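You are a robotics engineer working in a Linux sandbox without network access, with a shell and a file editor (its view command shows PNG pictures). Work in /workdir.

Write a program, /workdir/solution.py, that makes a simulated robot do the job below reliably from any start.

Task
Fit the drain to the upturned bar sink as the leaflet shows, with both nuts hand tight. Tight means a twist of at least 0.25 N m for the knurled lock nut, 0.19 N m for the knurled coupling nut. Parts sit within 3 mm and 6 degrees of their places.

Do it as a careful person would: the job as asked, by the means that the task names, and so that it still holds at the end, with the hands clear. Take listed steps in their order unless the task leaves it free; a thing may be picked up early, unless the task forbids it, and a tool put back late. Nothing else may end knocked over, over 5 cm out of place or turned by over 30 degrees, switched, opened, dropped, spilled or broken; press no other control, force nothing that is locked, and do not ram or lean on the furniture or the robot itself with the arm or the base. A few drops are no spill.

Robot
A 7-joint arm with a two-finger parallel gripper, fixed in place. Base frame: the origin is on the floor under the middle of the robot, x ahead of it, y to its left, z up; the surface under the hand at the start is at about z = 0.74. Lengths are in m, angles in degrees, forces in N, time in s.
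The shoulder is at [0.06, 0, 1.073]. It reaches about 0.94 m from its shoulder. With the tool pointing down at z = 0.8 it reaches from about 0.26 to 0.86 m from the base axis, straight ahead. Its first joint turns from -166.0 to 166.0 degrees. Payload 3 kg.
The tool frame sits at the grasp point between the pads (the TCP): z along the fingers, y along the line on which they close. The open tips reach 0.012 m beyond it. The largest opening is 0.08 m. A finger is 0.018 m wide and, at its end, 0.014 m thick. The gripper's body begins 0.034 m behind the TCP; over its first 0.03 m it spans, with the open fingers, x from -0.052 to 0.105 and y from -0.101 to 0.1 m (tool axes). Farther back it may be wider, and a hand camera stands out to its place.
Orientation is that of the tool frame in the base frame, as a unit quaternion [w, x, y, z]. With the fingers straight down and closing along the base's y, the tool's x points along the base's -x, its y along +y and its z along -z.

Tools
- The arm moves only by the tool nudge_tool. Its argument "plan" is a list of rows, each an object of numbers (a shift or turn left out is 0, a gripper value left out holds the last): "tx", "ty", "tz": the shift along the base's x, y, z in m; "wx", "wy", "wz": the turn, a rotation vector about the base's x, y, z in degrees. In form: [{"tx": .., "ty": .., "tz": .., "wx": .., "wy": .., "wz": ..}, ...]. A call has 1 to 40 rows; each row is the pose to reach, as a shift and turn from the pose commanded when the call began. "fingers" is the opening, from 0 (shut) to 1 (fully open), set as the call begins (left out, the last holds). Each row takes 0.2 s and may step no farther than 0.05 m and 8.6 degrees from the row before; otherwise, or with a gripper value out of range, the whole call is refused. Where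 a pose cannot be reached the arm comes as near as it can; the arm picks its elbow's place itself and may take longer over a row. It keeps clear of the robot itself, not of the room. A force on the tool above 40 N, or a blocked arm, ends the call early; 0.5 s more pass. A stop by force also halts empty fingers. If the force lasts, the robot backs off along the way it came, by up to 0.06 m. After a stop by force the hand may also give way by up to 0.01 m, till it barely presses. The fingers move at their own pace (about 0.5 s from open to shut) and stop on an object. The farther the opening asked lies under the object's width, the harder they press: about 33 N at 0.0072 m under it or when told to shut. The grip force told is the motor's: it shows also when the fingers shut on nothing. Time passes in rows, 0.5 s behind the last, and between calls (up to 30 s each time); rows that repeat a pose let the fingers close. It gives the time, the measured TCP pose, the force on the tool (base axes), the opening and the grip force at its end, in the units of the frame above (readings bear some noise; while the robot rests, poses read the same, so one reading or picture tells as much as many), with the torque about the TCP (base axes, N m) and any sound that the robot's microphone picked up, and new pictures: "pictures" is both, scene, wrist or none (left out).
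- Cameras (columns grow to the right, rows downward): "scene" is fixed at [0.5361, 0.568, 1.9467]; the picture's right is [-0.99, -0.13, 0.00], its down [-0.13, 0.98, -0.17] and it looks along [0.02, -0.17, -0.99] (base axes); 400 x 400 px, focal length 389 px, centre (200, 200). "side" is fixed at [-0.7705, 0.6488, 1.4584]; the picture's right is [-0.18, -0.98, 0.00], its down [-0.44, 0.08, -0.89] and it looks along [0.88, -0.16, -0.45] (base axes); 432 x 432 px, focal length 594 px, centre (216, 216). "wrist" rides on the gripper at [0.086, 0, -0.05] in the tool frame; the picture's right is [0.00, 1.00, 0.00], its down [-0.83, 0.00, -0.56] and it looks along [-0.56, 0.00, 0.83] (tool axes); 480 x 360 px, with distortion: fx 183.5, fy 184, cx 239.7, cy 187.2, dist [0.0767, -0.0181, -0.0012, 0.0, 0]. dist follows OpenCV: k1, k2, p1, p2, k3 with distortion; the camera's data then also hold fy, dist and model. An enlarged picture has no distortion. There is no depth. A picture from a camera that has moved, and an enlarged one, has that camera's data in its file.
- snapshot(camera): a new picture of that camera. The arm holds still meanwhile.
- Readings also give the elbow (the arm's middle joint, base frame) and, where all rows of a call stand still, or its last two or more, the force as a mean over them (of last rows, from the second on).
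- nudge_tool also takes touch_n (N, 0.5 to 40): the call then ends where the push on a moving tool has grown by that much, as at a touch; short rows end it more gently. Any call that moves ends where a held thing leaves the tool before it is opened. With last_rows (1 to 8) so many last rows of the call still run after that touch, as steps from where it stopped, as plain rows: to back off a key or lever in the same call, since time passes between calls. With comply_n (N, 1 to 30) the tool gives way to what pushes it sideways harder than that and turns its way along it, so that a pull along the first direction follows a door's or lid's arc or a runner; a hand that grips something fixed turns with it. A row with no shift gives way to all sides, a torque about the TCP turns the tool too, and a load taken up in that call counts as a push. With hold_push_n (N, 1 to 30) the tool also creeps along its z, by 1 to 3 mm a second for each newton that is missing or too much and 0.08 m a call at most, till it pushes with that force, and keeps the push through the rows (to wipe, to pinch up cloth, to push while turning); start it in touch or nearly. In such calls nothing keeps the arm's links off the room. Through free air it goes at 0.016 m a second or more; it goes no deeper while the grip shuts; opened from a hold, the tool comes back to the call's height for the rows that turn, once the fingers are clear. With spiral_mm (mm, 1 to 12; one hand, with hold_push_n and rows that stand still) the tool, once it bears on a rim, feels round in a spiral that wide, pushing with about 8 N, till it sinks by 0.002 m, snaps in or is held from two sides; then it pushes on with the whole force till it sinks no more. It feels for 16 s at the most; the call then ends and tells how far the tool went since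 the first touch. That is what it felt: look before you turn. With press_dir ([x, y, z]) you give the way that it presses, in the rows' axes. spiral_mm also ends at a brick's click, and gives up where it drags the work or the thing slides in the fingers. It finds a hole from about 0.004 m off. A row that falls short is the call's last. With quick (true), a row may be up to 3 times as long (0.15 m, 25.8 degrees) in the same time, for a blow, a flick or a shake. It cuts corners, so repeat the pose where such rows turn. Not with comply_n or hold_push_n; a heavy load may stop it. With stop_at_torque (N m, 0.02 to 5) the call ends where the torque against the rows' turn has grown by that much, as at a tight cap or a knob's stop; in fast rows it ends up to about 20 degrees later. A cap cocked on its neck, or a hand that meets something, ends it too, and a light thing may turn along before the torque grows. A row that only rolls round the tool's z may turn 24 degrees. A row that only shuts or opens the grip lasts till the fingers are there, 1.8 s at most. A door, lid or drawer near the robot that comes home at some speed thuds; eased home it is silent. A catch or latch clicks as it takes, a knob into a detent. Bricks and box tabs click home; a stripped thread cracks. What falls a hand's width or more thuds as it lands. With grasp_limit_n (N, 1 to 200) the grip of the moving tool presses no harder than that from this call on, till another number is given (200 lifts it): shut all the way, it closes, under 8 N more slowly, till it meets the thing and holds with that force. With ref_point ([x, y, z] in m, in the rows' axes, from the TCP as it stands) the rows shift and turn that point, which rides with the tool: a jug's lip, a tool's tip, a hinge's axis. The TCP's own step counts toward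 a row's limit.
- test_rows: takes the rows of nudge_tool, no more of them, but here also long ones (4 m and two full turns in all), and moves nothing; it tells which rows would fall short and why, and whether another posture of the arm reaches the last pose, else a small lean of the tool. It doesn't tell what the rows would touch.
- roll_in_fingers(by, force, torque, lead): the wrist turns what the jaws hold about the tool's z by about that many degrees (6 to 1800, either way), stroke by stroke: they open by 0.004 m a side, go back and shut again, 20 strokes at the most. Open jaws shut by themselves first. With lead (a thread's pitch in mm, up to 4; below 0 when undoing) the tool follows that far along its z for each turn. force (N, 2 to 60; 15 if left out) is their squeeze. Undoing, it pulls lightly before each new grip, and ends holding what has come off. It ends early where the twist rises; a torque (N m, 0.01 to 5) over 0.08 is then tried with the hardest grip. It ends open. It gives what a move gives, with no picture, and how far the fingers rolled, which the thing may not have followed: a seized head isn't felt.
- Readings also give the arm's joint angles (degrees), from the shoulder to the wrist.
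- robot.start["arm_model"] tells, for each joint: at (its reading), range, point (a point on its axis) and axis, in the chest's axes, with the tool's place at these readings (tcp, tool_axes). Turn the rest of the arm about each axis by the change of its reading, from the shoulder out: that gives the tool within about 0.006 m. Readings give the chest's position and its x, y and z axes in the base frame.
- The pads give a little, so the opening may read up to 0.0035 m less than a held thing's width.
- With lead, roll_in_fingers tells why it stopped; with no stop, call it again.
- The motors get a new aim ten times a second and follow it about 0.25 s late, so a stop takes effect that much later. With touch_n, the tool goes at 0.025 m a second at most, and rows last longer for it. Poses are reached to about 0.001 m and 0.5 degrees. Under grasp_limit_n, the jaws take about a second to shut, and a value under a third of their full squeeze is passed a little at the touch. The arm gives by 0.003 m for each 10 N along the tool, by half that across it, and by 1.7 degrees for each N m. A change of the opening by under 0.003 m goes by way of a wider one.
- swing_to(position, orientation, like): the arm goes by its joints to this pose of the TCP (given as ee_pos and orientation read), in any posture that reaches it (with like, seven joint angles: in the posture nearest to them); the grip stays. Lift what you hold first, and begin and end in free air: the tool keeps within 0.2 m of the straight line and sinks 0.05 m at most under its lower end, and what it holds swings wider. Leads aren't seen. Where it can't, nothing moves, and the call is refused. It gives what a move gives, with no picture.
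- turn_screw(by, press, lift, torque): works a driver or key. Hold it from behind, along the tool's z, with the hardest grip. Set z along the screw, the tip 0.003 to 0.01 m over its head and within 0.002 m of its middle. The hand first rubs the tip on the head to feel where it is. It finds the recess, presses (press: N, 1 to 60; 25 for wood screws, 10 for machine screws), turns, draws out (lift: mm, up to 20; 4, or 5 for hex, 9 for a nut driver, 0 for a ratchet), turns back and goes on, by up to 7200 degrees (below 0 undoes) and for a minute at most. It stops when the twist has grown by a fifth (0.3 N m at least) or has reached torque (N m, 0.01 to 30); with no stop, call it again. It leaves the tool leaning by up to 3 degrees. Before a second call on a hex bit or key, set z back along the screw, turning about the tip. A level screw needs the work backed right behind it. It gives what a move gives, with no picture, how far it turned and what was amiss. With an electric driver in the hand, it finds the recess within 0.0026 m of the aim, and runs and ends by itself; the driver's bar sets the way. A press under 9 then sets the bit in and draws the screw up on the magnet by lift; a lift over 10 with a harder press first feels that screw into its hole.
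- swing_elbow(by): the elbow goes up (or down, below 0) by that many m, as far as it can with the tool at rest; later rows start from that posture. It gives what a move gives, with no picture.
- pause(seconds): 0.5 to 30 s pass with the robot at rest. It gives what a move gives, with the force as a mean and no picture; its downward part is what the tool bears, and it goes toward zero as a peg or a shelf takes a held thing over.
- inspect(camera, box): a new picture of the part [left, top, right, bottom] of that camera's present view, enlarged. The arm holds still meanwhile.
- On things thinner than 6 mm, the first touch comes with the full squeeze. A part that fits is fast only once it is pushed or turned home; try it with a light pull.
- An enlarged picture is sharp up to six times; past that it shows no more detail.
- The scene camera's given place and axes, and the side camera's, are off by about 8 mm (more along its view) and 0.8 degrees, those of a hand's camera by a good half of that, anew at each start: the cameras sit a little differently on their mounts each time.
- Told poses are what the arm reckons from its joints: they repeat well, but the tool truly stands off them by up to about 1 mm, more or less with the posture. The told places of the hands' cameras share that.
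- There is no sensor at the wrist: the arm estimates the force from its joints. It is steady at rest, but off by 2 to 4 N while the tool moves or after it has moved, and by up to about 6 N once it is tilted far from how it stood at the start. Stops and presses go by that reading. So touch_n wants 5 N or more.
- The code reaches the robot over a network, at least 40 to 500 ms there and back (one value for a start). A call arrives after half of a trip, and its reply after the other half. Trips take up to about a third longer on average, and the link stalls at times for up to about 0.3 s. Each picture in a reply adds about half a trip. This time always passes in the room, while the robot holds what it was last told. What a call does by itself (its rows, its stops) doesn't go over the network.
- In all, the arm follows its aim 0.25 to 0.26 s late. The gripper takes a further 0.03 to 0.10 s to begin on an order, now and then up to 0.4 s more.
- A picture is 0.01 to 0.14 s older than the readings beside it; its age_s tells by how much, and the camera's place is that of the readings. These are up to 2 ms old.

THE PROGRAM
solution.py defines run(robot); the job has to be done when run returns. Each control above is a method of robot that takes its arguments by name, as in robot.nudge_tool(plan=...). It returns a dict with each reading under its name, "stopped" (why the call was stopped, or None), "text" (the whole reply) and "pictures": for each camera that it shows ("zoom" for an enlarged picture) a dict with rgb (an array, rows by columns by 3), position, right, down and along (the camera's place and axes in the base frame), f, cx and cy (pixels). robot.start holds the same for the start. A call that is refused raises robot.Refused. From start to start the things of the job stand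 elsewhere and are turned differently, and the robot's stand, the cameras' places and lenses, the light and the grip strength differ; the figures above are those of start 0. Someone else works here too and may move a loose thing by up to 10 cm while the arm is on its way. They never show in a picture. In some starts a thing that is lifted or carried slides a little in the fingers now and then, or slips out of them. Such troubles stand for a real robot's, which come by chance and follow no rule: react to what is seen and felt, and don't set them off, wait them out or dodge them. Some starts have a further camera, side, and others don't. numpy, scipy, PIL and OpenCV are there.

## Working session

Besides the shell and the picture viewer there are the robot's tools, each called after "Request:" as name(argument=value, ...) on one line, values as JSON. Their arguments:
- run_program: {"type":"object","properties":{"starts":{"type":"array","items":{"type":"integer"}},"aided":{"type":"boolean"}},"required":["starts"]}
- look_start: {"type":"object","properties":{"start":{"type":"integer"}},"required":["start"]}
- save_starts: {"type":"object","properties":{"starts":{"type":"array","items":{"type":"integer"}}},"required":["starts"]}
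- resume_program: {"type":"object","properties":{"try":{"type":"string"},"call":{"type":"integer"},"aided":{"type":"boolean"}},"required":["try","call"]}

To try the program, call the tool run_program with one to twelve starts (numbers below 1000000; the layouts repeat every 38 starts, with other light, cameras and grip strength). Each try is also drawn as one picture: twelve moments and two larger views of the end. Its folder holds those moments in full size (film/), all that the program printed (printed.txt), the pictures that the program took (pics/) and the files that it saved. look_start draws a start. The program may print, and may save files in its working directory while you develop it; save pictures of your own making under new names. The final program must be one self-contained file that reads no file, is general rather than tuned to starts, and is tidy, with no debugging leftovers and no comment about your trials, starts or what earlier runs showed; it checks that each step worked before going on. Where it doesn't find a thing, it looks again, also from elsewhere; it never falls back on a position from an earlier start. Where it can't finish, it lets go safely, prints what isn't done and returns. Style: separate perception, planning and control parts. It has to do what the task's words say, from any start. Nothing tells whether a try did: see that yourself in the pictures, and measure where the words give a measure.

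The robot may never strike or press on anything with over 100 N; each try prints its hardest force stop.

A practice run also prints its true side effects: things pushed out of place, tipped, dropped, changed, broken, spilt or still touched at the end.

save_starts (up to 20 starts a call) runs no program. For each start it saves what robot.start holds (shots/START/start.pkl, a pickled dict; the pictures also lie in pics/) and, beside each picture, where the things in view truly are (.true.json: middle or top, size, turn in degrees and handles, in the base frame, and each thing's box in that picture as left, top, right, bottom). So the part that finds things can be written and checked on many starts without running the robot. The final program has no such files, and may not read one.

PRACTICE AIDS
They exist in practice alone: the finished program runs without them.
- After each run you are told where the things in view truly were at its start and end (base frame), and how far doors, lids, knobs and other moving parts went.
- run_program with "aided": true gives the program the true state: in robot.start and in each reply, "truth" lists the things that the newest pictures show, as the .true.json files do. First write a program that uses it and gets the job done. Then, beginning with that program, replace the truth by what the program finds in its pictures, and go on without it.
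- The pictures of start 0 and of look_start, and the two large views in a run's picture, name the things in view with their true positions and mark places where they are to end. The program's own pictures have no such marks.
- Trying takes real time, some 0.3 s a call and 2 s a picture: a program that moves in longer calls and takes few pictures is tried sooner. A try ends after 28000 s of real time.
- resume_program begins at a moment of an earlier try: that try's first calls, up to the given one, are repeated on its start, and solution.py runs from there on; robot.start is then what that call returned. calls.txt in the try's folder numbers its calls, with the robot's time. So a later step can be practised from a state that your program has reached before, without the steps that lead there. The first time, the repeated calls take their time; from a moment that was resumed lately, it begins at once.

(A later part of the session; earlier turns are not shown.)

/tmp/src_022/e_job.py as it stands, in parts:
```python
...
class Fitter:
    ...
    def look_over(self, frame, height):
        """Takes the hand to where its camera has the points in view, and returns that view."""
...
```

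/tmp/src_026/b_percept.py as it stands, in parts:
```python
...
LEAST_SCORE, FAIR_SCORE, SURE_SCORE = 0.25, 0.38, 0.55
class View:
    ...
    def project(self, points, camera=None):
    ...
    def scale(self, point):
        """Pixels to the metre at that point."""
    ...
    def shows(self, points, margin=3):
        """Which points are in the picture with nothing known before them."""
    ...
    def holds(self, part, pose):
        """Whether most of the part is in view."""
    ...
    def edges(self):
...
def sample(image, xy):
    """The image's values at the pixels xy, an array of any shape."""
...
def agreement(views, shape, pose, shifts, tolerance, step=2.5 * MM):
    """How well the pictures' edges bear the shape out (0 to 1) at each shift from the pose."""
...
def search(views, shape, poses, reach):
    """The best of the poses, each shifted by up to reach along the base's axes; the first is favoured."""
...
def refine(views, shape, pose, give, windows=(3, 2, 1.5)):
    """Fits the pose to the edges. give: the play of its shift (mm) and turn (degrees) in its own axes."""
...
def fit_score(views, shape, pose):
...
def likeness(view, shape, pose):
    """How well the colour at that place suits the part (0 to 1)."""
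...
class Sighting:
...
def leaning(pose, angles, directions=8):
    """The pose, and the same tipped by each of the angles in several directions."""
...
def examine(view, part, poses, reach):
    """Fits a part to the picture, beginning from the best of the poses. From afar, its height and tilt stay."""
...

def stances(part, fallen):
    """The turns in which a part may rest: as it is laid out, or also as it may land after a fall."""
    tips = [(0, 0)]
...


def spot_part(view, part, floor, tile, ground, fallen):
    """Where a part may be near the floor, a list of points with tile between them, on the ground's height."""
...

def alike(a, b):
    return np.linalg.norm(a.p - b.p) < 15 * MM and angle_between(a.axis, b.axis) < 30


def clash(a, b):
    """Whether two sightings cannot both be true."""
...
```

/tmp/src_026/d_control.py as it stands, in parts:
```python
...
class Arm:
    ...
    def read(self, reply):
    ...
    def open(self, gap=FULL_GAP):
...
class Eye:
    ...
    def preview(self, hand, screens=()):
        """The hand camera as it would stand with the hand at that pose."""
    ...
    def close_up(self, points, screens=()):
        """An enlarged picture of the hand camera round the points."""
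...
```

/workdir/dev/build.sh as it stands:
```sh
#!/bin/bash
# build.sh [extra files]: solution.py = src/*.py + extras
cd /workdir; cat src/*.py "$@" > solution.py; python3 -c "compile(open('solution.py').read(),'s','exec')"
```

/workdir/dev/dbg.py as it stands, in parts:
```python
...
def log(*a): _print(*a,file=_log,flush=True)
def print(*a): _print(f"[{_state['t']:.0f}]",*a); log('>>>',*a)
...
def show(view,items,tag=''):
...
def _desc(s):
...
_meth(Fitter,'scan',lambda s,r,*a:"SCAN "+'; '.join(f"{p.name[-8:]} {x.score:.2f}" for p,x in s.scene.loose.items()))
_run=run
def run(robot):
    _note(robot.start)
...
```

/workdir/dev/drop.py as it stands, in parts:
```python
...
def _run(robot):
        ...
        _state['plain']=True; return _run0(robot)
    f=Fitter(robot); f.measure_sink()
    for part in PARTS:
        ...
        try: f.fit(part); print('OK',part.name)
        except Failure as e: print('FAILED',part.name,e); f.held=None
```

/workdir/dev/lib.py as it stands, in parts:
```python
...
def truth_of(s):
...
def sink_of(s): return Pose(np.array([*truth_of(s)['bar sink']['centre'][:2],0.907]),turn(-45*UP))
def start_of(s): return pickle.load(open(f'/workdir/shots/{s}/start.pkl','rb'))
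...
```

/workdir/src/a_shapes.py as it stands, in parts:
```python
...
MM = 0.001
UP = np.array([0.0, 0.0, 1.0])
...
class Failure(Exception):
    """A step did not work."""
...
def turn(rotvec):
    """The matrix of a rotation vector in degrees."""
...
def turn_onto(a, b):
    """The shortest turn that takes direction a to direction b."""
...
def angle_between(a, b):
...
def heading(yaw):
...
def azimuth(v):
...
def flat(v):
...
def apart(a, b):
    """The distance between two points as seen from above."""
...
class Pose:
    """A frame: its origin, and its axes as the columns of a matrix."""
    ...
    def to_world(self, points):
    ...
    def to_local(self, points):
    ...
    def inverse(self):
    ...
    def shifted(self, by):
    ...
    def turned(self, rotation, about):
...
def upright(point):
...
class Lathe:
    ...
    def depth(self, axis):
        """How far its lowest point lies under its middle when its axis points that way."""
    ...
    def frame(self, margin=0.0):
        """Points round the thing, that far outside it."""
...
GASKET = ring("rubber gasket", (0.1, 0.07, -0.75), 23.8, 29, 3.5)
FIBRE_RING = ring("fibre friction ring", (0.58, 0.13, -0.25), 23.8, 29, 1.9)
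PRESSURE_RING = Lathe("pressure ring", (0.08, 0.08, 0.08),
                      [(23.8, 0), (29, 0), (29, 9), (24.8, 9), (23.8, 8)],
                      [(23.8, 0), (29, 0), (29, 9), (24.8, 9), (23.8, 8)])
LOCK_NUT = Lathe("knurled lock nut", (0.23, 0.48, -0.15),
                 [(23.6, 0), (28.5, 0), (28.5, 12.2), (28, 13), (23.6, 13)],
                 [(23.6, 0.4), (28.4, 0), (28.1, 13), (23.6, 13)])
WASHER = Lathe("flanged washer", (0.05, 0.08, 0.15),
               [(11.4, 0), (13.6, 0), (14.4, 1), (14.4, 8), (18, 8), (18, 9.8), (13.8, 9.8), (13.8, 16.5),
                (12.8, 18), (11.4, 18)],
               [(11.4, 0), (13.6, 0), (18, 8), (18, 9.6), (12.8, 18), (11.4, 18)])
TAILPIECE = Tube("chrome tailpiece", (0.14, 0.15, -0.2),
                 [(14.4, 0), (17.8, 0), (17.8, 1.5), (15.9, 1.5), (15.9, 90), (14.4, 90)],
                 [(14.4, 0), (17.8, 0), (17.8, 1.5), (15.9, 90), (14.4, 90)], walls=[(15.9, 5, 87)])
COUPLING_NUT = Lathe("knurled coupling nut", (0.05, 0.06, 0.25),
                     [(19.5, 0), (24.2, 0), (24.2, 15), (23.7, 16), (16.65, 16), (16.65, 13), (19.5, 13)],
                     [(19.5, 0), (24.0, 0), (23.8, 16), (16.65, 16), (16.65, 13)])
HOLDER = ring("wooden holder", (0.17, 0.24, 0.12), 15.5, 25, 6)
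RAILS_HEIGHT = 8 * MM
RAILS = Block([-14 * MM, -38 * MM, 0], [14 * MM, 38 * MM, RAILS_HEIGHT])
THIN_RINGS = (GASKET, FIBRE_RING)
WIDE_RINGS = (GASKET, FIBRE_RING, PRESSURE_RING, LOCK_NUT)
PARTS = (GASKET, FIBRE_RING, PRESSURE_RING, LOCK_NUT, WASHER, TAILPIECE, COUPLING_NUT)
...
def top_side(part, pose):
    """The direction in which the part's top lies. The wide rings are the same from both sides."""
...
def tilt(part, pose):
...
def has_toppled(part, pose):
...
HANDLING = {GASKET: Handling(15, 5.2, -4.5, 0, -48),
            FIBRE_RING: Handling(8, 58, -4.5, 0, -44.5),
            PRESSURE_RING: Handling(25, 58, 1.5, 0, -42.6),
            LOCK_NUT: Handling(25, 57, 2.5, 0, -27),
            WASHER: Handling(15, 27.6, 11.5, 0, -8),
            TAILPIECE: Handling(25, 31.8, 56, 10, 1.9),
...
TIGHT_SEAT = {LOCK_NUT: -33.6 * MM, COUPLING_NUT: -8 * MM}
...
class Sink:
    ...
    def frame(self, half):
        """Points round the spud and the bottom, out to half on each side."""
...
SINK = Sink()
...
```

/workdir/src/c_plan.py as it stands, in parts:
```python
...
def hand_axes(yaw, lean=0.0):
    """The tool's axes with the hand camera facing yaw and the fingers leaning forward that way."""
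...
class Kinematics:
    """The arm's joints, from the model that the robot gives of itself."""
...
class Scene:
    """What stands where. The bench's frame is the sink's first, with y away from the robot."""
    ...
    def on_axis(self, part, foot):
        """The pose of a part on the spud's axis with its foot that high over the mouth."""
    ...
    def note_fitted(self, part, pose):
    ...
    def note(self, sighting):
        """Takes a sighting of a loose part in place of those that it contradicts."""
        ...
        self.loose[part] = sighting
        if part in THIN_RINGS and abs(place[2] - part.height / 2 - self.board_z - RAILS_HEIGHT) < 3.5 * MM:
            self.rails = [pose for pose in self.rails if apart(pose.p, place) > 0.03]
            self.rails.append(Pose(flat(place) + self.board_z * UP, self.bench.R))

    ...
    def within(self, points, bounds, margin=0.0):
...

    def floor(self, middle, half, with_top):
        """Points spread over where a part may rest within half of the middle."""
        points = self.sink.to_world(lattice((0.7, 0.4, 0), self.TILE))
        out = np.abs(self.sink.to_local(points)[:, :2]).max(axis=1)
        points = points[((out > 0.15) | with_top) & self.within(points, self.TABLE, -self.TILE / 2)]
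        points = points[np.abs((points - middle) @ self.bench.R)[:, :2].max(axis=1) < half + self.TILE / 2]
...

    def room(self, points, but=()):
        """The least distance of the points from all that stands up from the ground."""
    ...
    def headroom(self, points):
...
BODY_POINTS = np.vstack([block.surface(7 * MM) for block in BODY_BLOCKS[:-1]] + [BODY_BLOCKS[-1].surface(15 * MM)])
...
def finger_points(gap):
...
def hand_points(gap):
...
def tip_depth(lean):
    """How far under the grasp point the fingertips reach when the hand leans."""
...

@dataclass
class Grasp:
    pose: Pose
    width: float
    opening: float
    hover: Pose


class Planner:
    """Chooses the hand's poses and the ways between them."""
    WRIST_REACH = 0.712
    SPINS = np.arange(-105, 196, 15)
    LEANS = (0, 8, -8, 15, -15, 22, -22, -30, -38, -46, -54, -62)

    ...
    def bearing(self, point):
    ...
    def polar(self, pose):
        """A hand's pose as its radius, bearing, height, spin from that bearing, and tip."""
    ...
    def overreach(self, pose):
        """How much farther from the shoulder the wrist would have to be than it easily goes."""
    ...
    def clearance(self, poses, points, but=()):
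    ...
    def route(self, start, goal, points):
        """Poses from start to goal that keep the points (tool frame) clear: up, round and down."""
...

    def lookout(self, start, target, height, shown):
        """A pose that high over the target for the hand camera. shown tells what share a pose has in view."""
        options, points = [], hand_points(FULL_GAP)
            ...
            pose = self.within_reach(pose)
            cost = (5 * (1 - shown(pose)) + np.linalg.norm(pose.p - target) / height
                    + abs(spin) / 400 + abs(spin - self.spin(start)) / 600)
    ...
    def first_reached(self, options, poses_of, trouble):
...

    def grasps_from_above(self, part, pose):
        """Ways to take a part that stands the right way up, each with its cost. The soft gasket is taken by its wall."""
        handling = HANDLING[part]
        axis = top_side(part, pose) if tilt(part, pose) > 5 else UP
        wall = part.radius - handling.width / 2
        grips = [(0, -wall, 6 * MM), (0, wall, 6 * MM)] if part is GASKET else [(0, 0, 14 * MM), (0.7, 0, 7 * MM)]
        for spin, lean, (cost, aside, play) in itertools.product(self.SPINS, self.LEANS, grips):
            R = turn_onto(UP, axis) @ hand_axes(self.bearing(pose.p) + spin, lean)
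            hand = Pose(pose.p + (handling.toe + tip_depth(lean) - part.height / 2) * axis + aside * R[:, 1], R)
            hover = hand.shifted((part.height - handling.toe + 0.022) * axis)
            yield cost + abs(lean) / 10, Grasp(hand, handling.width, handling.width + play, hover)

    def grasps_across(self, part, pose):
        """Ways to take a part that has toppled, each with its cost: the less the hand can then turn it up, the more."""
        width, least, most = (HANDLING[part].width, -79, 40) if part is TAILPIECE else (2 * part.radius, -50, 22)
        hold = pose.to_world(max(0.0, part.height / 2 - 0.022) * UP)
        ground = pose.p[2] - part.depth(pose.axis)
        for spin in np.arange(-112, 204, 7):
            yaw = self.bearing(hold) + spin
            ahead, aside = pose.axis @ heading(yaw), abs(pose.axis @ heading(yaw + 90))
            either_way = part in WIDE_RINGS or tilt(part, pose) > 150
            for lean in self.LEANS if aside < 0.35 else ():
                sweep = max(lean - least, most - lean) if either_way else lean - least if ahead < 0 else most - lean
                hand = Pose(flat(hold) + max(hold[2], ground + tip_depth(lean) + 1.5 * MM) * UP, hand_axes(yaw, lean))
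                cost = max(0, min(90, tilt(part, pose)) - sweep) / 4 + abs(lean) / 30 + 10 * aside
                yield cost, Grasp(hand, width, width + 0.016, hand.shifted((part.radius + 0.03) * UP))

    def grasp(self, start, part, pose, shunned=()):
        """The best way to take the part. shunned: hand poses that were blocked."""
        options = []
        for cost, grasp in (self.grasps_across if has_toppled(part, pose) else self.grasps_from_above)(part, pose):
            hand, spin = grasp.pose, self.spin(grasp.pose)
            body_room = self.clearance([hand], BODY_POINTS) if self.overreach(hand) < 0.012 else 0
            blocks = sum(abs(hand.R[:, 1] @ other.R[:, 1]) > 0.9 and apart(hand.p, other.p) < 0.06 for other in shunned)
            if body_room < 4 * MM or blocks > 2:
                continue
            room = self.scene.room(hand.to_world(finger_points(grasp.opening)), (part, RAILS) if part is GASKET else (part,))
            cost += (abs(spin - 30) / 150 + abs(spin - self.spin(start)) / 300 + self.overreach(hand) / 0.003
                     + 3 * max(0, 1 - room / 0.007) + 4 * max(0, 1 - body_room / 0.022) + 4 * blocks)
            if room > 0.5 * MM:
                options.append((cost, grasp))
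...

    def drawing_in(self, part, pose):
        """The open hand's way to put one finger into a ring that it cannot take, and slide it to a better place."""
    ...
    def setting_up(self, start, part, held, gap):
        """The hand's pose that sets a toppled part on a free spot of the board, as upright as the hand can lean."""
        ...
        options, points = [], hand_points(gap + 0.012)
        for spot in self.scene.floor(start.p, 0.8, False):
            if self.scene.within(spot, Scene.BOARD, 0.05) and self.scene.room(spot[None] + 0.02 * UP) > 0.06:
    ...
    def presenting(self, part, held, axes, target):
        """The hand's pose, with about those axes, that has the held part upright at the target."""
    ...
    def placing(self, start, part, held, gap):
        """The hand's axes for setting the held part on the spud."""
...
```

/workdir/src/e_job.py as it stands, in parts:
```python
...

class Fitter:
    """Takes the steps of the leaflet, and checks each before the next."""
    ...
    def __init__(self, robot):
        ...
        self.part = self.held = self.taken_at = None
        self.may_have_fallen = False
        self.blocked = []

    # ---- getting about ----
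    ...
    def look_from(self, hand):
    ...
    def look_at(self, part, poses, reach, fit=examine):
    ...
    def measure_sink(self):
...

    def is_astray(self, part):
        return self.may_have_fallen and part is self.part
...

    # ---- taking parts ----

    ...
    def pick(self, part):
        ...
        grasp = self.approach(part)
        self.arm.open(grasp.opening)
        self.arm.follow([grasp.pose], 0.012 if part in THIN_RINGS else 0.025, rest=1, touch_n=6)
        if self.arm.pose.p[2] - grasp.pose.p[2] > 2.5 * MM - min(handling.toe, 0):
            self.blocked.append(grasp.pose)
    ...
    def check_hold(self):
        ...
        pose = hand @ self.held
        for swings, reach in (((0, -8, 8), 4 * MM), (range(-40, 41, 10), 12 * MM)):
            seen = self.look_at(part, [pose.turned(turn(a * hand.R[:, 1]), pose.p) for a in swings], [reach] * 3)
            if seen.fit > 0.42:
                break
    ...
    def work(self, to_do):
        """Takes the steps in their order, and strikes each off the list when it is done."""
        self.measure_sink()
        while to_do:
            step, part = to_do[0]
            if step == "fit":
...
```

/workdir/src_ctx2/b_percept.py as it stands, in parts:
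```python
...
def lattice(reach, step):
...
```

View /workdir/dev/a.png

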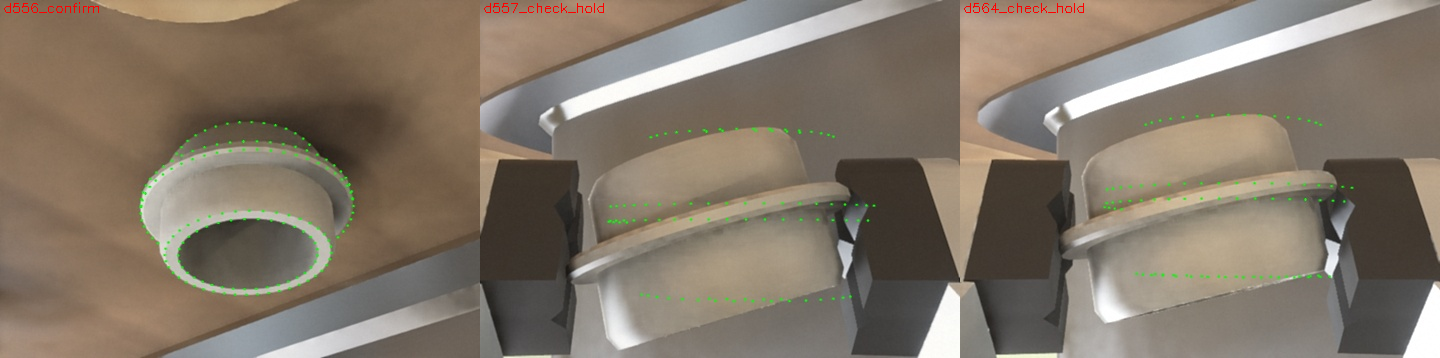

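```bash
cd /workdir && rm -rf /tmp/src_031 && cp -r src /tmp/src_031 && python3 - <<'E'
import re
def sub(path, old, new, count=1):
    s=open(path).read()
    assert s.count(old)>=1, (path, old[:60])
    open(path,'w').write(s.replace(old,new,count))
def cut(path, start, end, new):
    s=open(path).read()
    a=s.index(start); b=s.index(end,a)
    open(path,'w').write(s[:a]+new+s[b:])

# ---- perception
P='src/b_percept.py'
cut(P,'def stances(part, fallen):','def alike(a, b):','''def spot_part(view, part, floor, tile, ground):
    """Where a part may stand near the floor, a list of points with tile between them, on the ground's height."""
    peaks = []
    for point in floor:
        pose = upright(point + part.height / 2 * UP)
        step = max(2 * MM, 1.6 / view.scale(pose.p))
        shifts = lattice((0.6 * tile, 0.6 * tile, 0), step)
        scores = agreement([view], part, pose, shifts, 0.6 * step, 5 * MM)
        peaks.append((scores.max(), pose.shifted(shifts[scores.argmax()])))
    peaks = [(score * (0.3 + 0.7 * likeness(view, part, pose)), pose) for score, pose in peaks
             if score > 0.12 and view.holds(part, pose)]
    return [examine(view, part, rests(view, part, pose, ground), (8 * MM, 8 * MM, 0)) for pose in best_few(peaks, 3)]


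def best_few(peaks, count):
    """The best poses of the (score, pose) pairs, without those that are much the same as a better one."""
    kept = []
    for score, pose in sorted(peaks, key=lambda peak: -peak[0]):
        if score > 0.1 and len(kept) < count and not any(alike(pose, other) for other in kept):
            kept.append(pose)
    return kept


def rests(view, part, pose, ground):
    """How a part that shows at the pose may truly rest: on the ground there, tipped over an edge, or on rails."""
    sight = (view.camera.p - pose.p) / (view.camera.p - pose.p)[2]
    pose = pose.shifted((ground(pose.p) + part.depth(pose.axis) - pose.p[2]) * sight)
    poses = [pose] + [pose.shifted(RAILS_HEIGHT * sight)] * (part in THIN_RINGS)
    heights = ground(pose.to_world(part.frame(5 * MM)))
    if np.ptp(heights) > 5 * MM and part is not TAILPIECE:
        poses += leaning(pose.shifted((heights.max() - ground(pose.p)) * sight), [15])
    return poses


def stances(part):
    """Turns that point the part's axis in all directions."""
    step = 10 if part is TAILPIECE else 15
    return [turn(tip * heading(yaw)) for tip in range(0, 91 if part in WIDE_RINGS else 181, step)
            for yaw in np.linspace(0, 360, max(1, round(360 / step * np.sin(np.radians(tip)))), endpoint=False)]


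def study(views, part, place):
    """Fits a part that may lie in any way to pictures from two sides. place: a point of the ground near it."""
    reach = max(0.036, 0.6 * part.height)
    shifts, peaks = lattice((reach, reach, 0), 3 * MM), []
    for stance in stances(part):
        pose = Pose(place + part.depth(stance[:, 2]) * UP, stance)
        scores = agreement(views, part, pose, shifts, 2 * MM, 5 * MM)
        peaks.append((scores.max(), pose.shifted(shifts[scores.argmax()])))
    sightings = [Sighting(part, upright(place), 0.0)]
    for pose in best_few(peaks, 8):
        pose = search(views, part, leaning(pose, [5], 6), (8 * MM, 8 * MM, 12 * MM))
        pose = refine(views, part, pose, (4, 4, 4, 8, 8, 0), (6, 4, 2.5, 1.5))
        if all(view.holds(part, pose) for view in views):
            colour = max(likeness(view, part, pose) for view in views)
            sightings.append(Sighting(part, pose, fit_score(views, part, pose), colour))
    return max(sightings, key=lambda sighting: sighting.score)


def novelties(before, now, was, points):
    """Where a view has edges that an earlier one lacks, as (amount, point) pairs.

    points: a square grid on the ground. was: where these lay when the earlier picture was taken.
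    """
    slopes, shown = [], True
    for view, grid in ((before, was), (now, points)):
        slopes.append(np.linalg.norm(np.gradient(sample(view.tone, view.project(grid)), axis=(0, 1)), axis=(0, 3)))
        shown &= view.shows(grid.reshape(-1, 3)).reshape(grid.shape[:2])
    fresh = (slopes[1] - 1.3 * cv2.dilate(slopes[0], np.ones((5, 5)))) / (3 * now.edges()[1]) - 0.5
    amount = cv2.GaussianBlur(fresh.clip(0, 1) * shown, (0, 0), 15)
    peaks = (amount == cv2.dilate(amount, np.ones((41, 41)))) & (amount > 0.003)
    return list(zip(amount[peaks], points[peaks]))


''')
sub(P,'angle_between(a.axis, b.axis) < 30','angle_between(a.axis, b.axis) < 25')

# ---- planning
C='src/c_plan.py'
sub(C,'''        if part in THIN_RINGS and abs(place[2] - part.height / 2 - self.board_z - RAILS_HEIGHT) < 3.5 * MM:
''','''        raised = abs(place[2] - part.height / 2 - self.board_z - RAILS_HEIGHT) < 3.5 * MM
        if part in THIN_RINGS and raised and tilt(part, sighting.pose) < 5:
''')
sub(C,'''    def room(self, points, but=()):''','''    def chart(self, middle, half, earlier_sink):
        """A fine grid on the ground round the middle, and where its points lay when the sink had the earlier pose."""
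        steps = np.arange(-half, half, 1.5 * MM)
        points = middle + np.stack(np.meshgrid(steps, steps, [0]), axis=-1)[:, :, 0] @ self.bench.R.T
        points[..., 2] = self.ground(points)
        on_sink = points[..., 2:] > self.board_z + MM
        return points, np.where(on_sink, earlier_sink.to_world(self.sink.to_local(points)), points)

    def room(self, points, but=()):''')
sub(C,'LEANS = (0, 8, -8, 15, -15, 22, -22, -30,','LEANS = (0, 8, -8, 15, -15, 22, -22, 30, -30,')
cut(C,'    def grasps_from_above','    def drawing_in','''    def grasps_from_above(self, part, pose):
        """Ways to take a part by its upper end, each with its cost. The soft gasket is taken by its wall.

        A thin ring that lies flat on the ground is only caught by the whole edge of the fingertips, so with no lean.
        """
        handling = HANDLING[part]
        axis = np.sign(pose.axis[2]) * pose.axis if abs(pose.axis[2]) < np.cos(np.radians(5)) else UP
        wall = part.radius - handling.width / 2
        grips = [(0, -wall, 6 * MM), (0, wall, 6 * MM)] if part is GASKET else [(0, 0, 14 * MM), (0.7, 0, 7 * MM)]
        grounded = part in THIN_RINGS and pose.p[2] - part.height / 2 - self.scene.ground(pose.p) < 3 * MM
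        for spin, lean, (cost, aside, play) in itertools.product(self.SPINS, [0] if grounded else self.LEANS, grips):
            R = turn_onto(UP, axis) @ hand_axes(self.bearing(pose.p) + spin, lean)
            hand = Pose(pose.p + (handling.toe + tip_depth(lean) - part.height / 2) * axis + aside * R[:, 1], R)
            hover = hand.shifted((part.height - handling.toe + 0.022) * axis)
            yield cost + abs(lean) / 10, Grasp(hand, handling.width, handling.width + play, hover)

    def grasps_across(self, part, pose):
        """Ways to take a part that lies on its side, each with its cost."""
        width = HANDLING[part].width if part is TAILPIECE else 2 * part.radius
        hold = pose.to_world(max(0.0, part.height / 2 - 0.022) * UP)
        ground = pose.p[2] - part.depth(pose.axis)
        for yaw, lean, play in itertools.product(azimuth(pose.axis) + np.array([0, 180, 12, -12, 168, 192]),
                                                 self.LEANS, (16 * MM, 8 * MM)):
            hand = Pose(flat(hold) + max(hold[2], ground + tip_depth(lean) + 1.5 * MM) * UP, hand_axes(yaw, lean))
            cost = abs(lean) / 30 + 10 * abs(pose.axis @ hand.R[:, 1]) + (16 * MM - play) / 0.008
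            yield cost, Grasp(hand, width, width + play, hand.shifted((part.radius + 0.03) * UP))

    def tilt_left(self, part, pose, hand):
        """The least tilt that the hand, holding the part like that, can give it close over the board."""
        leans = np.radians(np.arange(-79, 41) if part is TAILPIECE else np.arange(-58, 31))
        x, _, z = pose.axis @ hand.R
        upward = -x * np.sin(leans) - z * np.cos(leans)
        return np.degrees(np.arccos(min(1.0, (np.abs(upward) if part in WIDE_RINGS else upward).max())))

    def grasp(self, start, part, pose, shunned=()):
        """The best way to take the part. shunned: hand poses that have not worked."""
        on_its_side, options = 40 < tilt(part, pose) < 140, []
        for cost, grasp in (self.grasps_across if on_its_side else self.grasps_from_above)(part, pose):
            hand, spin = grasp.pose, self.spin(grasp.pose)
            body_room = self.clearance([hand], BODY_POINTS) if self.overreach(hand) < 0.012 else 0
            blocks = sum(abs(hand.R[:, 1] @ other.R[:, 1]) > 0.9 and apart(hand.p, other.p) < 0.06 for other in shunned)
            if body_room < 4 * MM or blocks > 2:
                continue
            fingers = hand.to_world(finger_points(grasp.opening))
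            buried = max(0.0, -self.scene.headroom(fingers))
            room = self.scene.room(fingers + buried * UP, (part, RAILS) if part is GASKET else (part,))
            cost += (abs(spin - 30) / 150 + abs(spin - self.spin(start)) / 300 + self.overreach(hand) / 0.003
                     + 3 * max(0, 1 - room / 0.007) + 4 * max(0, 1 - body_room / 0.022) + 4 * blocks + buried / 0.002)
            if has_toppled(part, pose):
                cost += max(0.0, self.tilt_left(part, pose, hand) - 8) / 2.5
            if room > 0.5 * MM and buried < 9 * MM:
                options.append((cost, grasp))
        return self.first_reached(options, lambda grasp: [grasp.pose, grasp.hover], "there is no way to take it")

''')

# ---- job
J='src/e_job.py'
sub(J,'''        self.may_have_fallen = False
        self.blocked = []
''','''        self.astray = False
        self.blocked, self.records = [], []
''')
cut(J,'    def is_astray(self, part):','    # ---- taking parts ----','''    def look_over(self, middle, half, height, unlike=None):
        """Takes the hand camera that high over a square of the bench, if asked to another side than a view has.

        Returns points on the square, and points on and over it.
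        """
        middle, screens = flat(middle) + self.scene.ground(middle) * UP, self.scene.screens()
        square = middle + lattice((half, half, 0), half / 2) @ self.scene.bench.R.T
        space = np.vstack([square, middle + 0.8 * (square - middle) + min(half, TAILPIECE.height) * UP])

        def merit(hand):
            view = self.eye.preview(hand, screens)
            parallax = angle_between(view.camera.p - middle, unlike.camera.p - middle) if unlike else 90
            return view.shows(space).mean() * min(1.0, parallax / 35)

        self.look_from(self.planner.lookout(self.arm.aim, middle, height, merit))
        return square, space

    def confirm(self, guess, reach):
        """Takes a close look at a part that seems to be there."""
        part, pose = guess.shape, guess.pose
        poses = [pose]
        if part is not TAILPIECE and not has_toppled(part, pose):
            poses += leaning(Pose(pose.p, turn_onto(top_side(part, pose), UP) @ pose.R), [15])
        return self.look_at(part, poses, reach, examine_both_ways if self.astray and part is self.part else examine)

    def scan(self, middle, half, height):
        """Looks over a square of the bench and notes the parts that stand in it."""
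        scene, screens = self.scene, self.scene.screens(TAILPIECE)
        square, space = self.look_over(middle, half, height)
        near, wide = self.eye.close_up(square, screens), self.eye.close_up(space, screens)
        known = [seen for part, seen in scene.loose.items() if wide.holds(part, seen.pose)]
        guesses = [Sighting(seen.shape, seen.pose, 1.0) for seen in known]
        floor = scene.floor(middle, half)
        for part in [part for part in PARTS if part not in scene.fitted] + [HOLDER]:
            view = wide if part is TAILPIECE else near
            guesses += spot_part(view, part, floor[view.shows(floor, -20)], Scene.TILE, scene.ground)
        found = []
        for guess in sorted(guesses, key=lambda guess: -guess.score):
            if guess.score > LEAST_SCORE and not any(clash(guess, seen) and seen.score > SURE_SCORE for seen in found):
                found.append(self.confirm(guess, (6 * MM, 6 * MM, 4 * MM)))
        for seen in known:
            del scene.loose[seen.shape]
        for seen in sorted(found, key=lambda seen: seen.score):
            if seen.score > FAIR_SCORE and seen.score > min(SURE_SCORE, scene.loose.get(seen.shape, seen).score - 0.01):
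                scene.note(seen)

    def survey(self, part):
        """Looks the bench over on both sides of the sink, and then before and behind it, till the part shows."""
        sides = sorted(self.scene.bench.to_world([(-0.3, 0, 0), (0.3, 0, 0)]), key=lambda p: apart(p, self.arm.pose.p))
        for middle in sides + list(self.scene.bench.to_world([(0, -0.17, 0), (0, 0.17, 0)])):
            with contextlib.suppress(NoWay):
                self.scan(middle, 0.2, 0.3)
            if part in self.scene.loose and self.scene.loose[part].score > SURE_SCORE:
                return

    def record(self):
        """Keeps pictures of the whole bench, to tell later where something has fallen."""
        for middle in self.scene.bench.to_world([(0.3, 0, 0), (0, 0.03, 0), (-0.3, 0, 0)]):
            with contextlib.suppress(NoWay):
                height = 0.3 + (self.scene.board_z - self.scene.ground(middle)) / 2
                square, _ = self.look_over(middle, Record.HALF, height)
                square[:, 2] = self.scene.board_z
                self.records.append(Record(square, self.eye.close_up(square), self.arm.aim, self.scene.sink))

    def new_places(self):
        """The places that now show most of what the kept pictures do not."""
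        peaks = []
        for record in self.records:
            self.look_from(record.hand)
            view = self.eye.close_up(record.square, [(SINK.BOWL, self.scene.sink)])
            points, was = self.scene.chart(record.square.mean(axis=0), Record.HALF, record.sink)
            peaks += [(amount, point) for amount, point in novelties(record.view, view, was, points)
                      if self.scene.within(point, Scene.TABLE)]
        places = []
        for _, point in sorted(peaks, key=lambda peak: -peak[0]):
            if all(apart(point, place) > 0.03 for place in places):
                places.append(point)
        return places[:7]

    def study_places(self, part, places):
        """Looks at one place after another from two sides, till the part shows. Returns the sightings."""
        sightings = []
        for place in places:
            views = []
            with contextlib.suppress(NoWay):
                for _ in range(2):
                    _, space = self.look_over(place, 0.04 + part.height / 2, 0.16, *views)
                    views.append(self.eye.close_up(space, self.scene.screens(part)))
                sightings.append(study(views, part, flat(place) + self.scene.ground(place) * UP))
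                if sightings[-1].score > SURE_SCORE:
                    break
        return sightings

    def hunt(self, part):
        """Finds a part that may lie anywhere and in any way: where it was last, or else where the bench has changed."""
        last = self.scene.loose.pop(part, None)
        sightings = self.study_places(part, [last.pose.p] if last else [])
        if not any(seen.score > SURE_SCORE for seen in sightings):
            sightings += self.study_places(part, self.new_places())
        seen = max(sightings, key=lambda sighting: sighting.score, default=None)
        if seen and seen.score > FAIR_SCORE:
            self.scan(seen.pose.p, 0.13, 0.19)
            self.scene.note(seen)

    def locate(self, part):
        """Makes sure where the part lies and what lies round it. Returns whether it was found."""
        for _ in range(0 if self.astray else 2):
            if part not in self.scene.loose:
                self.survey(part)
            if part not in self.scene.loose:
                break
            place = self.scene.loose[part].pose.p
            self.scan(place, 0.13, 0.19)
            if part in self.scene.loose and apart(self.scene.loose[part].pose.p, place) < 0.06:
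                break
        if self.astray or part not in self.scene.loose:
            self.astray = True
            self.hunt(part)
        return part in self.scene.loose

''')
s=open(J).read().replace('may_have_fallen','astray'); open(J,'w').write(s)
sub(J,'''class Fitter:''','''@dataclass
class Record:
    """A picture of a square of the bench, with the poses that the hand and the sink then had."""
    HALF = 0.25
    square: np.ndarray
    view: View
    hand: Pose
    sink: Pose


class Fitter:''')
sub(J,'''        self.measure_sink()
        while to_do:''','''        self.measure_sink()
        self.record()
        while to_do:''')
sub(J,'''            self.arm.open(grasp.opening)
            raise Failure("the fingers did not close on it")''','''            self.arm.open(grasp.opening)
            self.blocked.append(grasp.pose)
            raise Failure("the fingers did not close on it")''')
sub(J,'''        for swings, reach in (((0, -8, 8), 4 * MM), (range(-40, 41, 10), 12 * MM)):
            seen = self.look_at(part, [pose.turned(turn(a * hand.R[:, 1]), pose.p) for a in swings], [reach] * 3)
''','''        for swings, cocks, reach in (((0, -8, 8), [], 4 * MM), (range(-40, 41, 10), [14], 12 * MM)):
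            poses = [pose.turned(turn(a * hand.R[:, 1]), pose.p) for a in swings] + leaning(pose, cocks)[1:]
            seen = self.look_at(part, poses, [reach] * 3)
''')
sub(C,'def floor(self, middle, half, with_top):\n        """Points spread over where a part may rest within half of the middle."""','def floor(self, middle, half):\n        """Points spread over the bench round the sink, within half of the middle."""')
sub(C,'points[((out > 0.15) | with_top) & self.within','points[(out > 0.15) & self.within')
sub(C,'self.scene.floor(start.p, 0.8, False)','self.scene.floor(start.p, 0.8)')
sub(C,'''    def lookout(self, start, target, height, shown):
        """A pose that high over the target for the hand camera. shown tells what share a pose has in view."""''','''    def lookout(self, start, target, height, merit):
        """A pose that high over the target for the hand camera. merit tells how good a pose's view is (0 to 1)."""''')
sub(C,'5 * (1 - shown(pose))','5 * (1 - merit(pose))')
E
cat > dev/t11.py <<'E'
from lib import *
for s in (5,10,13,32):
    print(s,[(n,t.get('tilt'),t['centre'][2]) for n,t in truth_of(s).items() if t.get('tilt')])
print(hand_axes(0,20).T@UP, -np.sin(np.radians(20)),-np.cos(np.radians(20)))
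E
cd dev && python3 t11.py
```

```text
5 [('knurled lock nut', 16, 0.754)]
10 [('pressure ring', 16, 0.752)]
13 [('knurled lock nut', 16, 0.754)]
32 [('pressure ring', 17, 0.753)]
[-0.342   0.     -0.9397] -0.3420201433256687 -0.9396926207859084
```

```bash
cd /workdir && sed -i 's/self.look_over(place, 0.04 + part.height \/ 2, 0.16, \*views)/self.look_over(place, 0.06 + part.height \/ 4, 0.16, *views)/' src/e_job.py && cat > dev/t12.py <<'E'
from lib import *
import time
from multiprocessing import Pool
np.set_printoptions(precision=0)
def one(a):
    s,k=a; rng=np.random.default_rng(s*100+k)
    st=start_of(s); T=truth_of(s); K=Kinematics(st); sc=Scene(sink_of(s)); P=Planner(K,sc)
    part=PARTS[k]
    for p in PARTS[k+1:]:
        if p.name in T: sc.note(Sighting(p,upright(T[p.name]['centre']),1.0))
    for p in PARTS[:k]: sc.note_fitted(p,sc.on_axis(p,TIGHT_SEAT.get(p,HANDLING[p].seat)))
    start=Pose(sc.sink.p+0.15*UP,hand_axes(P.bearing(sc.sink.p))); out=[]
    tips={GASKET:[0],FIBRE_RING:[0],PRESSURE_RING:[0,90],LOCK_NUT:[0,90],WASHER:[0,180,66,114],TAILPIECE:[91],COUPLING_NUT:[0,180,90]}[part]
    for tip in tips:
      for where in ('top','board'):
        if where=='top' and tip==90: continue
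        R=turn(tip*heading(rng.uniform(0,360)))
        for _ in range(200):
            q=rng.uniform(-1,1,2)*([.085,.085] if where=='top' else [.3,.2]); p=sc.bench.to_world([*q,0]); p[2]=sc.ground(p)+part.depth(R[:,2])
            pose=Pose(p,R); f=pose.to_world(part.frame())
            if sc.room(f+0.003*UP)>0.002 and np.hypot(*q)>0.03+part.radius and (where=='top')==(p[2]>0.84): break
        sc.loose[part]=Sighting(part,pose,1); o=f"{s:2d} {part.name[-10:]:10s} {tip:3d} {where:5s} {q*1000} r{apart(p,P.shoulder):.2f} "
        try:
            g=P.grasp(start,part,pose); pol=P.polar(g.pose); o+=f"spin {pol[3]:.0f} lean {-pol[5]:.0f} b{P.clearance([g.pose],BODY_POINTS)*1000:.0f}"
            try: P.route(start,g.hover,hand_points(0.08))
            except NoWay: o+=' NOROUTE'
            del sc.loose[part]; held=g.pose.inverse()@pose
            try:
                if has_toppled(part,pose):
                    h=P.setting_up(g.hover,part,held,g.width); o+=f" -> tilt {tilt(part,h@held):.0f}"
                    P.route(g.hover,h.shifted(0.02*UP),np.vstack([hand_points(g.width),held.to_world(part.frame())]))
                else:
                    ax=P.placing(g.hover,part,held,g.width)
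                    P.route(g.hover,P.presenting(part,held,ax,sc.on_axis(part,HANDLING[part].entry+(0.045 if part is COUPLING_NUT else .011)).p),np.vstack([hand_points(g.width),held.to_world(part.frame())]))
            except NoWay as e: o+=' THEN '+str(e)
        except NoWay:
            o+='NOWAY'
            if part in WIDE_RINGS and not has_toppled(part,pose):
                try: P.drawing_in(part,pose); o+=' draw ok'
                except NoWay: o+=' nor draw'
        sc.loose.pop(part,None); out.append(o)
    return out
if __name__=='__main__':
  S=[int(x) for x in sys.argv[1].split(',')]; Ks=[int(x) for x in sys.argv[2].split(',')] if len(sys.argv)>2 else range(7)
  with Pool(2) as pool:
    for o in pool.imap(one,[(s,k) for k in Ks for s in S]): print('\n'.join(o),flush=True)
E
cd dev && time python3 t12.py 2,5,7,12,20
```

```text
 2 ber gasket   0 top   [ 28. -80.] r0.55 spin 28 lean -0 b23
 2 ber gasket   0 board [-264.  -52.] r0.67 spin 28 lean 0 b33
 5 ber gasket   0 top   [60. 25.] r0.66 spin -43 lean -0 b19
 5 ber gasket   0 board [-35. 159.] r0.81 NOWAY nor draw
 7 ber gasket   0 top   [-41.  73.] r0.62 spin 47 lean 0 b33
 7 ber gasket   0 board [ 247. -163.] r0.39 spin 27 lean -0 b25
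12 ber gasket   0 top   [-70.  31.] r0.64 spin 13 lean -0 b24
12 ber gasket   0 board [-191.  -29.] r0.63 spin -90 lean -0 b26
20 ber gasket   0 top   [ 27. -80.] r0.50 spin 27 lean -0 b22
20 ber gasket   0 board [277. -36.] r0.61 spin 28 lean -0 b24
 2 ction ring   0 top   [ 7. 66.] r0.70 spin 30 lean -0 b11
 2 ction ring   0 board [-207. -199.] r0.51 spin -30 lean -0 b32
 5 ction ring   0 top   [10. 61.] r0.70 spin 150 lean 0 b18
 5 ction ring   0 board [-209.   90.] r0.79 spin 15 lean -0 b19
 7 ction ring   0 top   [77. 50.] r0.58 spin -15 lean -0 b25
 7 ction ring   0 board [255. -80.] r0.47 spin 30 lean -0 b32
12 ction ring   0 top   [-51. -42.] r0.56 spin -45 lean -0 b17
12 ction ring   0 board [158. 105.] r0.69 NOWAY draw ok
20 ction ring   0 top   [ 79. -12.] r0.57 spin 45 lean -0 b18
20 ction ring   0 board [299. 113.] r0.75 spin 0 lean -0 b7
 2 ssure ring   0 top   [ 57. -49.] r0.58 spin 30 lean -0 b24
 2 ssure ring   0 board [-209.  -21.] r0.67 spin -90 lean -0 b38
 2 ssure ring  90 board [  95. -152.] r0.48 spin 23 lean 30 b7 -> tilt 15
 5 ssure ring   0 top   [-74.  39.] r0.70 spin 90 lean 0 b22
 5 ssure ring   0 board [ 181. -118.] r0.52 spin 30 lean -0 b21
 5 ssure ring  90 board [247. 147.] r0.79 NOWAY
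 7 ssure ring   0 top   [61.  8.] r0.54 spin 90 lean 0 b23
 7 ssure ring   0 board [163. -72.] r0.46 spin 90 lean 15 b19
 7 ssure ring  90 board [-215. -164.] r0.49 spin 105 lean -62 b17 -> tilt 13
12 ssure ring   0 top   [-26. -75.] r0.53 spin 0 lean -0 b24
12 ssure ring   0 board [-270.  -96.] r0.62 spin 30 lean 0 b38
12 ssure ring  90 board [ 195. -156.] r0.43 spin 21 lean 22 b5 -> tilt 15
20 ssure ring   0 top   [78. 27.] r0.61 spin 75 lean 0 b24
20 ssure ring   0 board [238. -58.] r0.57 spin 30 lean -0 b23
20 ssure ring  90 board [-278. -157.] r0.52 spin -13 lean -54 b13 -> tilt 13
 2 d lock nut   0 top   [-26. -70.] r0.57 spin 0 lean -0 b24
 2 d lock nut   0 board [-110.  145.] r0.80 NOWAY nor draw
 2 d lock nut  90 board [ 231. -125.] r0.53 spin -74 lean 15 b5 -> tilt 18
 5 d lock nut   0 top   [ 2. 68.] r0.71 spin 150 lean 0 b25
 5 d lock nut   0 board [ 288. -169.] r0.50 spin 45 lean -0 b31
 5 d lock nut  90 board [231.  37.] r0.68 spin -11 lean 22 b6 -> tilt 13
 7 d lock nut   0 top   [68. 29.] r0.56 spin 75 lean 0 b22
 7 d lock nut   0 board [-116. -178.] r0.42 spin -45 lean -0 b21
 7 d lock nut  90 board [209. -82.] r0.46 spin -3 lean -54 b6 -> tilt 16
12 d lock nut   0 top   [80.  6.] r0.59 spin 60 lean 0 b25
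12 d lock nut   0 board [-208. -115.] r0.57 spin 30 lean 0 b35
12 d lock nut  90 board [168.   5.] r0.59 spin 83 lean 30 b6 -> tilt 11
20 d lock nut   0 top   [65. 26.] r0.61 spin 90 lean 0 b23
20 d lock nut   0 board [ 289. -143.] r0.52 spin 0 lean -0 b33
20 d lock nut  90 board [-157.  -94.] r0.52 spin 99 lean -54 b12 -> tilt 11
 2 ged washer   0 top   [53. 20.] r0.65 spin 105 lean 0 b20
 2 ged washer   0 board [-294. -119.] r0.62 spin 30 lean 0 b39
 2 ged washer 180 top   [-39.  80.] r0.72 spin -105 lean 30 b32 -> tilt 91
 2 ged washer 180 board [ -43. -179.] r0.47 spin -30 lean 30 b16 -> tilt 91
 2 ged washer  66 top   [-50. -51.] r0.59 spin 73 lean -0 b6 -> tilt 11
 2 ged washer  66 board [-120.  191.] r0.84 NOWAY
 2 ged washer 114 top   [-13.  84.] r0.72 spin -121 lean 30 b15 -> tilt 29
 2 ged washer 114 board [ 251. -151.] r0.52 spin -66 lean 22 b10 -> tilt 35
 5 ged washer   0 top   [-81.  16.] r0.68 spin 15 lean -0 b19
 5 ged washer   0 board [153. 155.] r0.79 spin 0 lean -0 b16
 5 ged washer 180 top   [ 22. -54.] r0.59 spin 30 lean 30 b32 -> tilt 91
 5 ged washer 180 board [273.  -7.] r0.65 spin 30 lean 22 b22 -> tilt 97
 5 ged washer  66 top   [50. 20.] r0.66 spin 138 lean 8 b13 -> tilt 11
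 5 ged washer  66 board [138.  56.] r0.69 NOWAY
 5 ged washer 114 top   [-54. -57.] r0.60 spin 132 lean -0 b7 -> tilt 57
 5 ged washer 114 board [-144.  182.] r0.85 NOWAY
 7 ged washer   0 top   [63. 31.] r0.57 spin 90 lean 0 b28
 7 ged washer   0 board [-209. -162.] r0.49 spin 30 lean 0 b39
 7 ged washer 180 top   [ 75. -58.] r0.48 spin 30 lean 30 b32 -> tilt 91
 7 ged washer 180 board [271.  -5.] r0.55 spin -0 lean 22 b22 -> tilt 97
 7 ged washer  66 top   [ 75. -35.] r0.50 spin -81 lean -0 b14 -> tilt 11
 7 ged washer  66 board [ 80. 163.] r0.70 NOWAY
 7 ged washer 114 top   [57. 52.] r0.59 spin 14 lean -8 b5 -> tilt 64
 7 ged washer 114 board [272. -37.] r0.52 spin -20 lean -54 b8 -> tilt 35
12 ged washer   0 top   [-58.  59.] r0.66 spin -15 lean -0 b22
12 ged washer   0 board [252. -93.] r0.51 spin 45 lean -0 b24
12 ged washer 180 top   [79. -2.] r0.58 spin 30 lean 30 b31 -> tilt 91
12 ged washer 180 board [244.  26.] r0.62 spin 30 lean 22 b22 -> tilt 97
12 ged washer  66 top   [-48.  30.] r0.63 spin 24 lean -0 b7 -> tilt 11
12 ged washer  66 board [ 200. -106.] r0.49 spin -36 lean -30 b13 -> tilt 11
12 ged washer 114 top   [-47. -78.] r0.53 spin 23 lean 30 b13 -> tilt 27
12 ged washer 114 board [-98. 134.] r0.75 NOWAY
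20 ged washer   0 top   [-36.  71.] r0.66 spin -15 lean -0 b19
20 ged washer   0 board [  29. -179.] r0.40 spin 15 lean 8 b23
20 ged washer 180 top   [  8. -53.] r0.53 spin 30 lean 30 b32 -> tilt 91
20 ged washer 180 board [-123.  149.] r0.74 spin -105 lean 30 b7 -> tilt 91
20 ged washer  66 top   [-35. -62.] r0.52 spin 12 lean 8 b14 -> tilt 11
20 ged washer  66 board [201. -74.] r0.54 spin 107 lean -22 b8 -> tilt 19
20 ged washer 114 top   [54.  9.] r0.59 NOWAY
20 ged washer 114 board [  45. -173.] r0.41 spin 28 lean 22 b16 -> tilt 35
 2  tailpiece  91 top   [-53. -14.] r0.63 NOWAY
 2  tailpiece  91 board [ -22. -162.] r0.48 NOWAY
 5  tailpiece  91 top   [ 35. -82.] r0.56 spin -18 lean 8 b16 -> tilt 4
 5  tailpiece  91 board [-253.  -69.] r0.67 spin 12 lean 8 b16 -> tilt 4
 7  tailpiece  91 top   [-71.  26.] r0.59 spin 195 lean 8 b16 -> tilt 4
 7  tailpiece  91 board [ 79. 164.] r0.70 NOWAY
12  tailpiece  91 top   [-63.  45.] r0.65 spin 137 lean -54 b7 -> tilt 0
12  tailpiece  91 board [190. -78.] r0.51 spin 106 lean 8 b16 -> tilt 4
20  tailpiece  91 top   [-3. 52.] r0.63 NOWAY
20  tailpiece  91 board [-290.   37.] r0.69 spin -19 lean 8 b16 -> tilt 4
 2 upling nut   0 top   [-19.  85.] r0.72 spin 45 lean -8 b21
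 2 upling nut   0 board [ 235. -157.] r0.51 spin 30 lean -0 b33
 2 upling nut 180 top   [61. 22.] r0.65 spin 75 lean 30 b21 -> tilt 87
 2 upling nut 180 board [ 235. -167.] r0.50 spin 30 lean 22 b22 -> tilt 93
 2 upling nut  90 board [-201.   34.] r0.72 spin 130 lean -54 b9 -> tilt 16
 5 upling nut   0 top   [ 4. 84.] r0.72 spin 30 lean -15 b24
 5 upling nut   0 board [293. -53.] r0.61 spin 30 lean -0 b33
 5 upling nut 180 top   [ 72. -61.] r0.57 spin 30 lean 30 b24 -> tilt 87
 5 upling nut 180 board [-163. -168.] r0.54 spin -15 lean 22 b22 -> tilt 93
 5 upling nut  90 board [273.  38.] r0.69 spin 70 lean 22 b9 -> tilt 13
 7 upling nut   0 top   [-20.  77.] r0.62 spin 45 lean -15 b22
 7 upling nut   0 board [ 178. -113.] r0.42 spin 75 lean 0 b21
 7 upling nut 180 top   [ 53. -38.] r0.50 spin 30 lean 30 b24 -> tilt 87
 7 upling nut 180 board [-189.  -78.] r0.55 spin -75 lean 22 b13 -> tilt 93
 7 upling nut  90 board [294.  55.] r0.62 spin 40 lean 22 b9 -> tilt 13
12 upling nut   0 top   [65. 23.] r0.61 spin 90 lean 22 b24
12 upling nut   0 board [-280.  110.] r0.80 spin 30 lean 8 b31
12 upling nut 180 top   [ 71. -77.] r0.51 spin 30 lean 30 b24 -> tilt 87
12 upling nut 180 board [181. -28.] r0.56 spin 75 lean 22 b13 -> tilt 93
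12 upling nut  90 board [263. -36.] r0.57 spin 52 lean -54 b9 -> tilt 11
20 upling nut   0 top   [ 78. -72.] r0.51 spin 30 lean -0 b30
20 upling nut   0 board [268. 147.] r0.77 spin 15 lean -0 b19
20 upling nut 180 top   [-76.  55.] r0.64 spin -75 lean 30 b24 -> tilt 87
20 upling nut 180 board [-119. -195.] r0.41 spin -15 lean 22 b13 -> tilt 93
20 upling nut  90 board [-212.   75.] r0.70 spin 3 lean -8 b7 -> tilt 39
real	1m1.962s
user	1m56.236s
sys	0m0.145s
```

```bash
cd /workdir && python3 - <<'E'
s=open('dev/dbg.py').read()
s=s.replace("_run=run\n",'''_study=study
def study(views,part,place):
    t=_time.time(); r=_study(views,part,place); n=[show(v,[(part,r.pose)],'study') for v in views]
    _pk.dump(dict(views=[(v.rgb,v.camera.p,v.camera.R,v.focal,v.centre) for v in views],part=part.name,place=place,truth=_T.get(part.name)),open(f'study{n[0]:03d}.pkl','wb'))
    log(f"  #{n} STUDY {_time.time()-t:.1f}s at {place*1000} scale {views[0].scale(place)*MM:.1f}",_desc(r)); return r
_nov=novelties
def novelties(before,now,was,points):
    r=_nov(before,now,was,points); _state['n']+=1
    A,B=[sample(v.rgb,v.project(g)) for v,g in((before,was),(now,points))]
    sh=(before.shows(was.reshape(-1,3))&now.shows(points.reshape(-1,3))).reshape(points.shape[:2])
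    _pk.dump(dict(A=sample(before.tone,before.project(was)),B=sample(now.tone,now.project(points)),shown=sh,grain=now.edges()[1],points=points.astype('float32'),truth=_T.get(_state['fitter'].part.name)),open(f"nov{_state['n']:03d}.pkl",'wb'))
    cv2.imwrite(f"d{_state['n']:03d}_nov.jpg",np.hstack([A,B*np.where(sh,1,.5)[...,None]])[...,::-1].astype('uint8'))
    log(f"  #{_state['n']} NOV",'; '.join(f"{a*1000:.0f} {p*1000}" for a,p in sorted(r,key=lambda x:-x[0])[:6])); return r
_init=Fitter.__init__
def _i(self,robot): _state['fitter']=self; _init(self,robot)
Fitter.__init__=_i
_run=run
''')
open('dev/dbg.py','w').write(s)
s=open('dev/drop.py').read()
s=s.replace("f=Fitter(robot); f.measure_sink()","Fitter.TRIES=7; f=Fitter(robot); f.measure_sink(); f.record()")
s=s.replace("        except Failure as e: print('FAILED',part.name,e); f.held=None","        except Failure as e:\n            print('FAILED',part.name,e); f.held=None\n            if part is TAILPIECE: break\n            if part in (GASKET,FIBRE_RING,PRESSURE_RING):\n                for p in WIDE_RINGS[PARTS.index(part)+1:3]: HANDLING[p].seat-=part.height")
open('dev/drop.py','w').write(s)
E
tail -16 dev/drop.py; dev/build.sh dev/dbg.py dev/drop.py
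```

```text
    raise Slip("forced drop")
Fitter.place=_dropping
_run0=_run
def _run(robot):
    p=robot.start['ee_pos']; _state['rng']=np.random.default_rng(int(1e4*(p[0]+p[1]+p[2])))
    if abs(p[0]-0.3815)+abs(p[1]-0.2103)<0.001:
        _state['plain']=True; return _run0(robot)
    Fitter.TRIES=7; f=Fitter(robot); f.measure_sink(); f.record()
    for part in PARTS:
        if part in SKIP: continue
        try: f.fit(part); print('OK',part.name)
        except Failure as e:
            print('FAILED',part.name,e); f.held=None
            if part is TAILPIECE: break
            if part in (GASKET,FIBRE_RING,PRESSURE_RING):
                for p in WIDE_RINGS[PARTS.index(part)+1:3]: HANDLING[p].seat-=part.height
```

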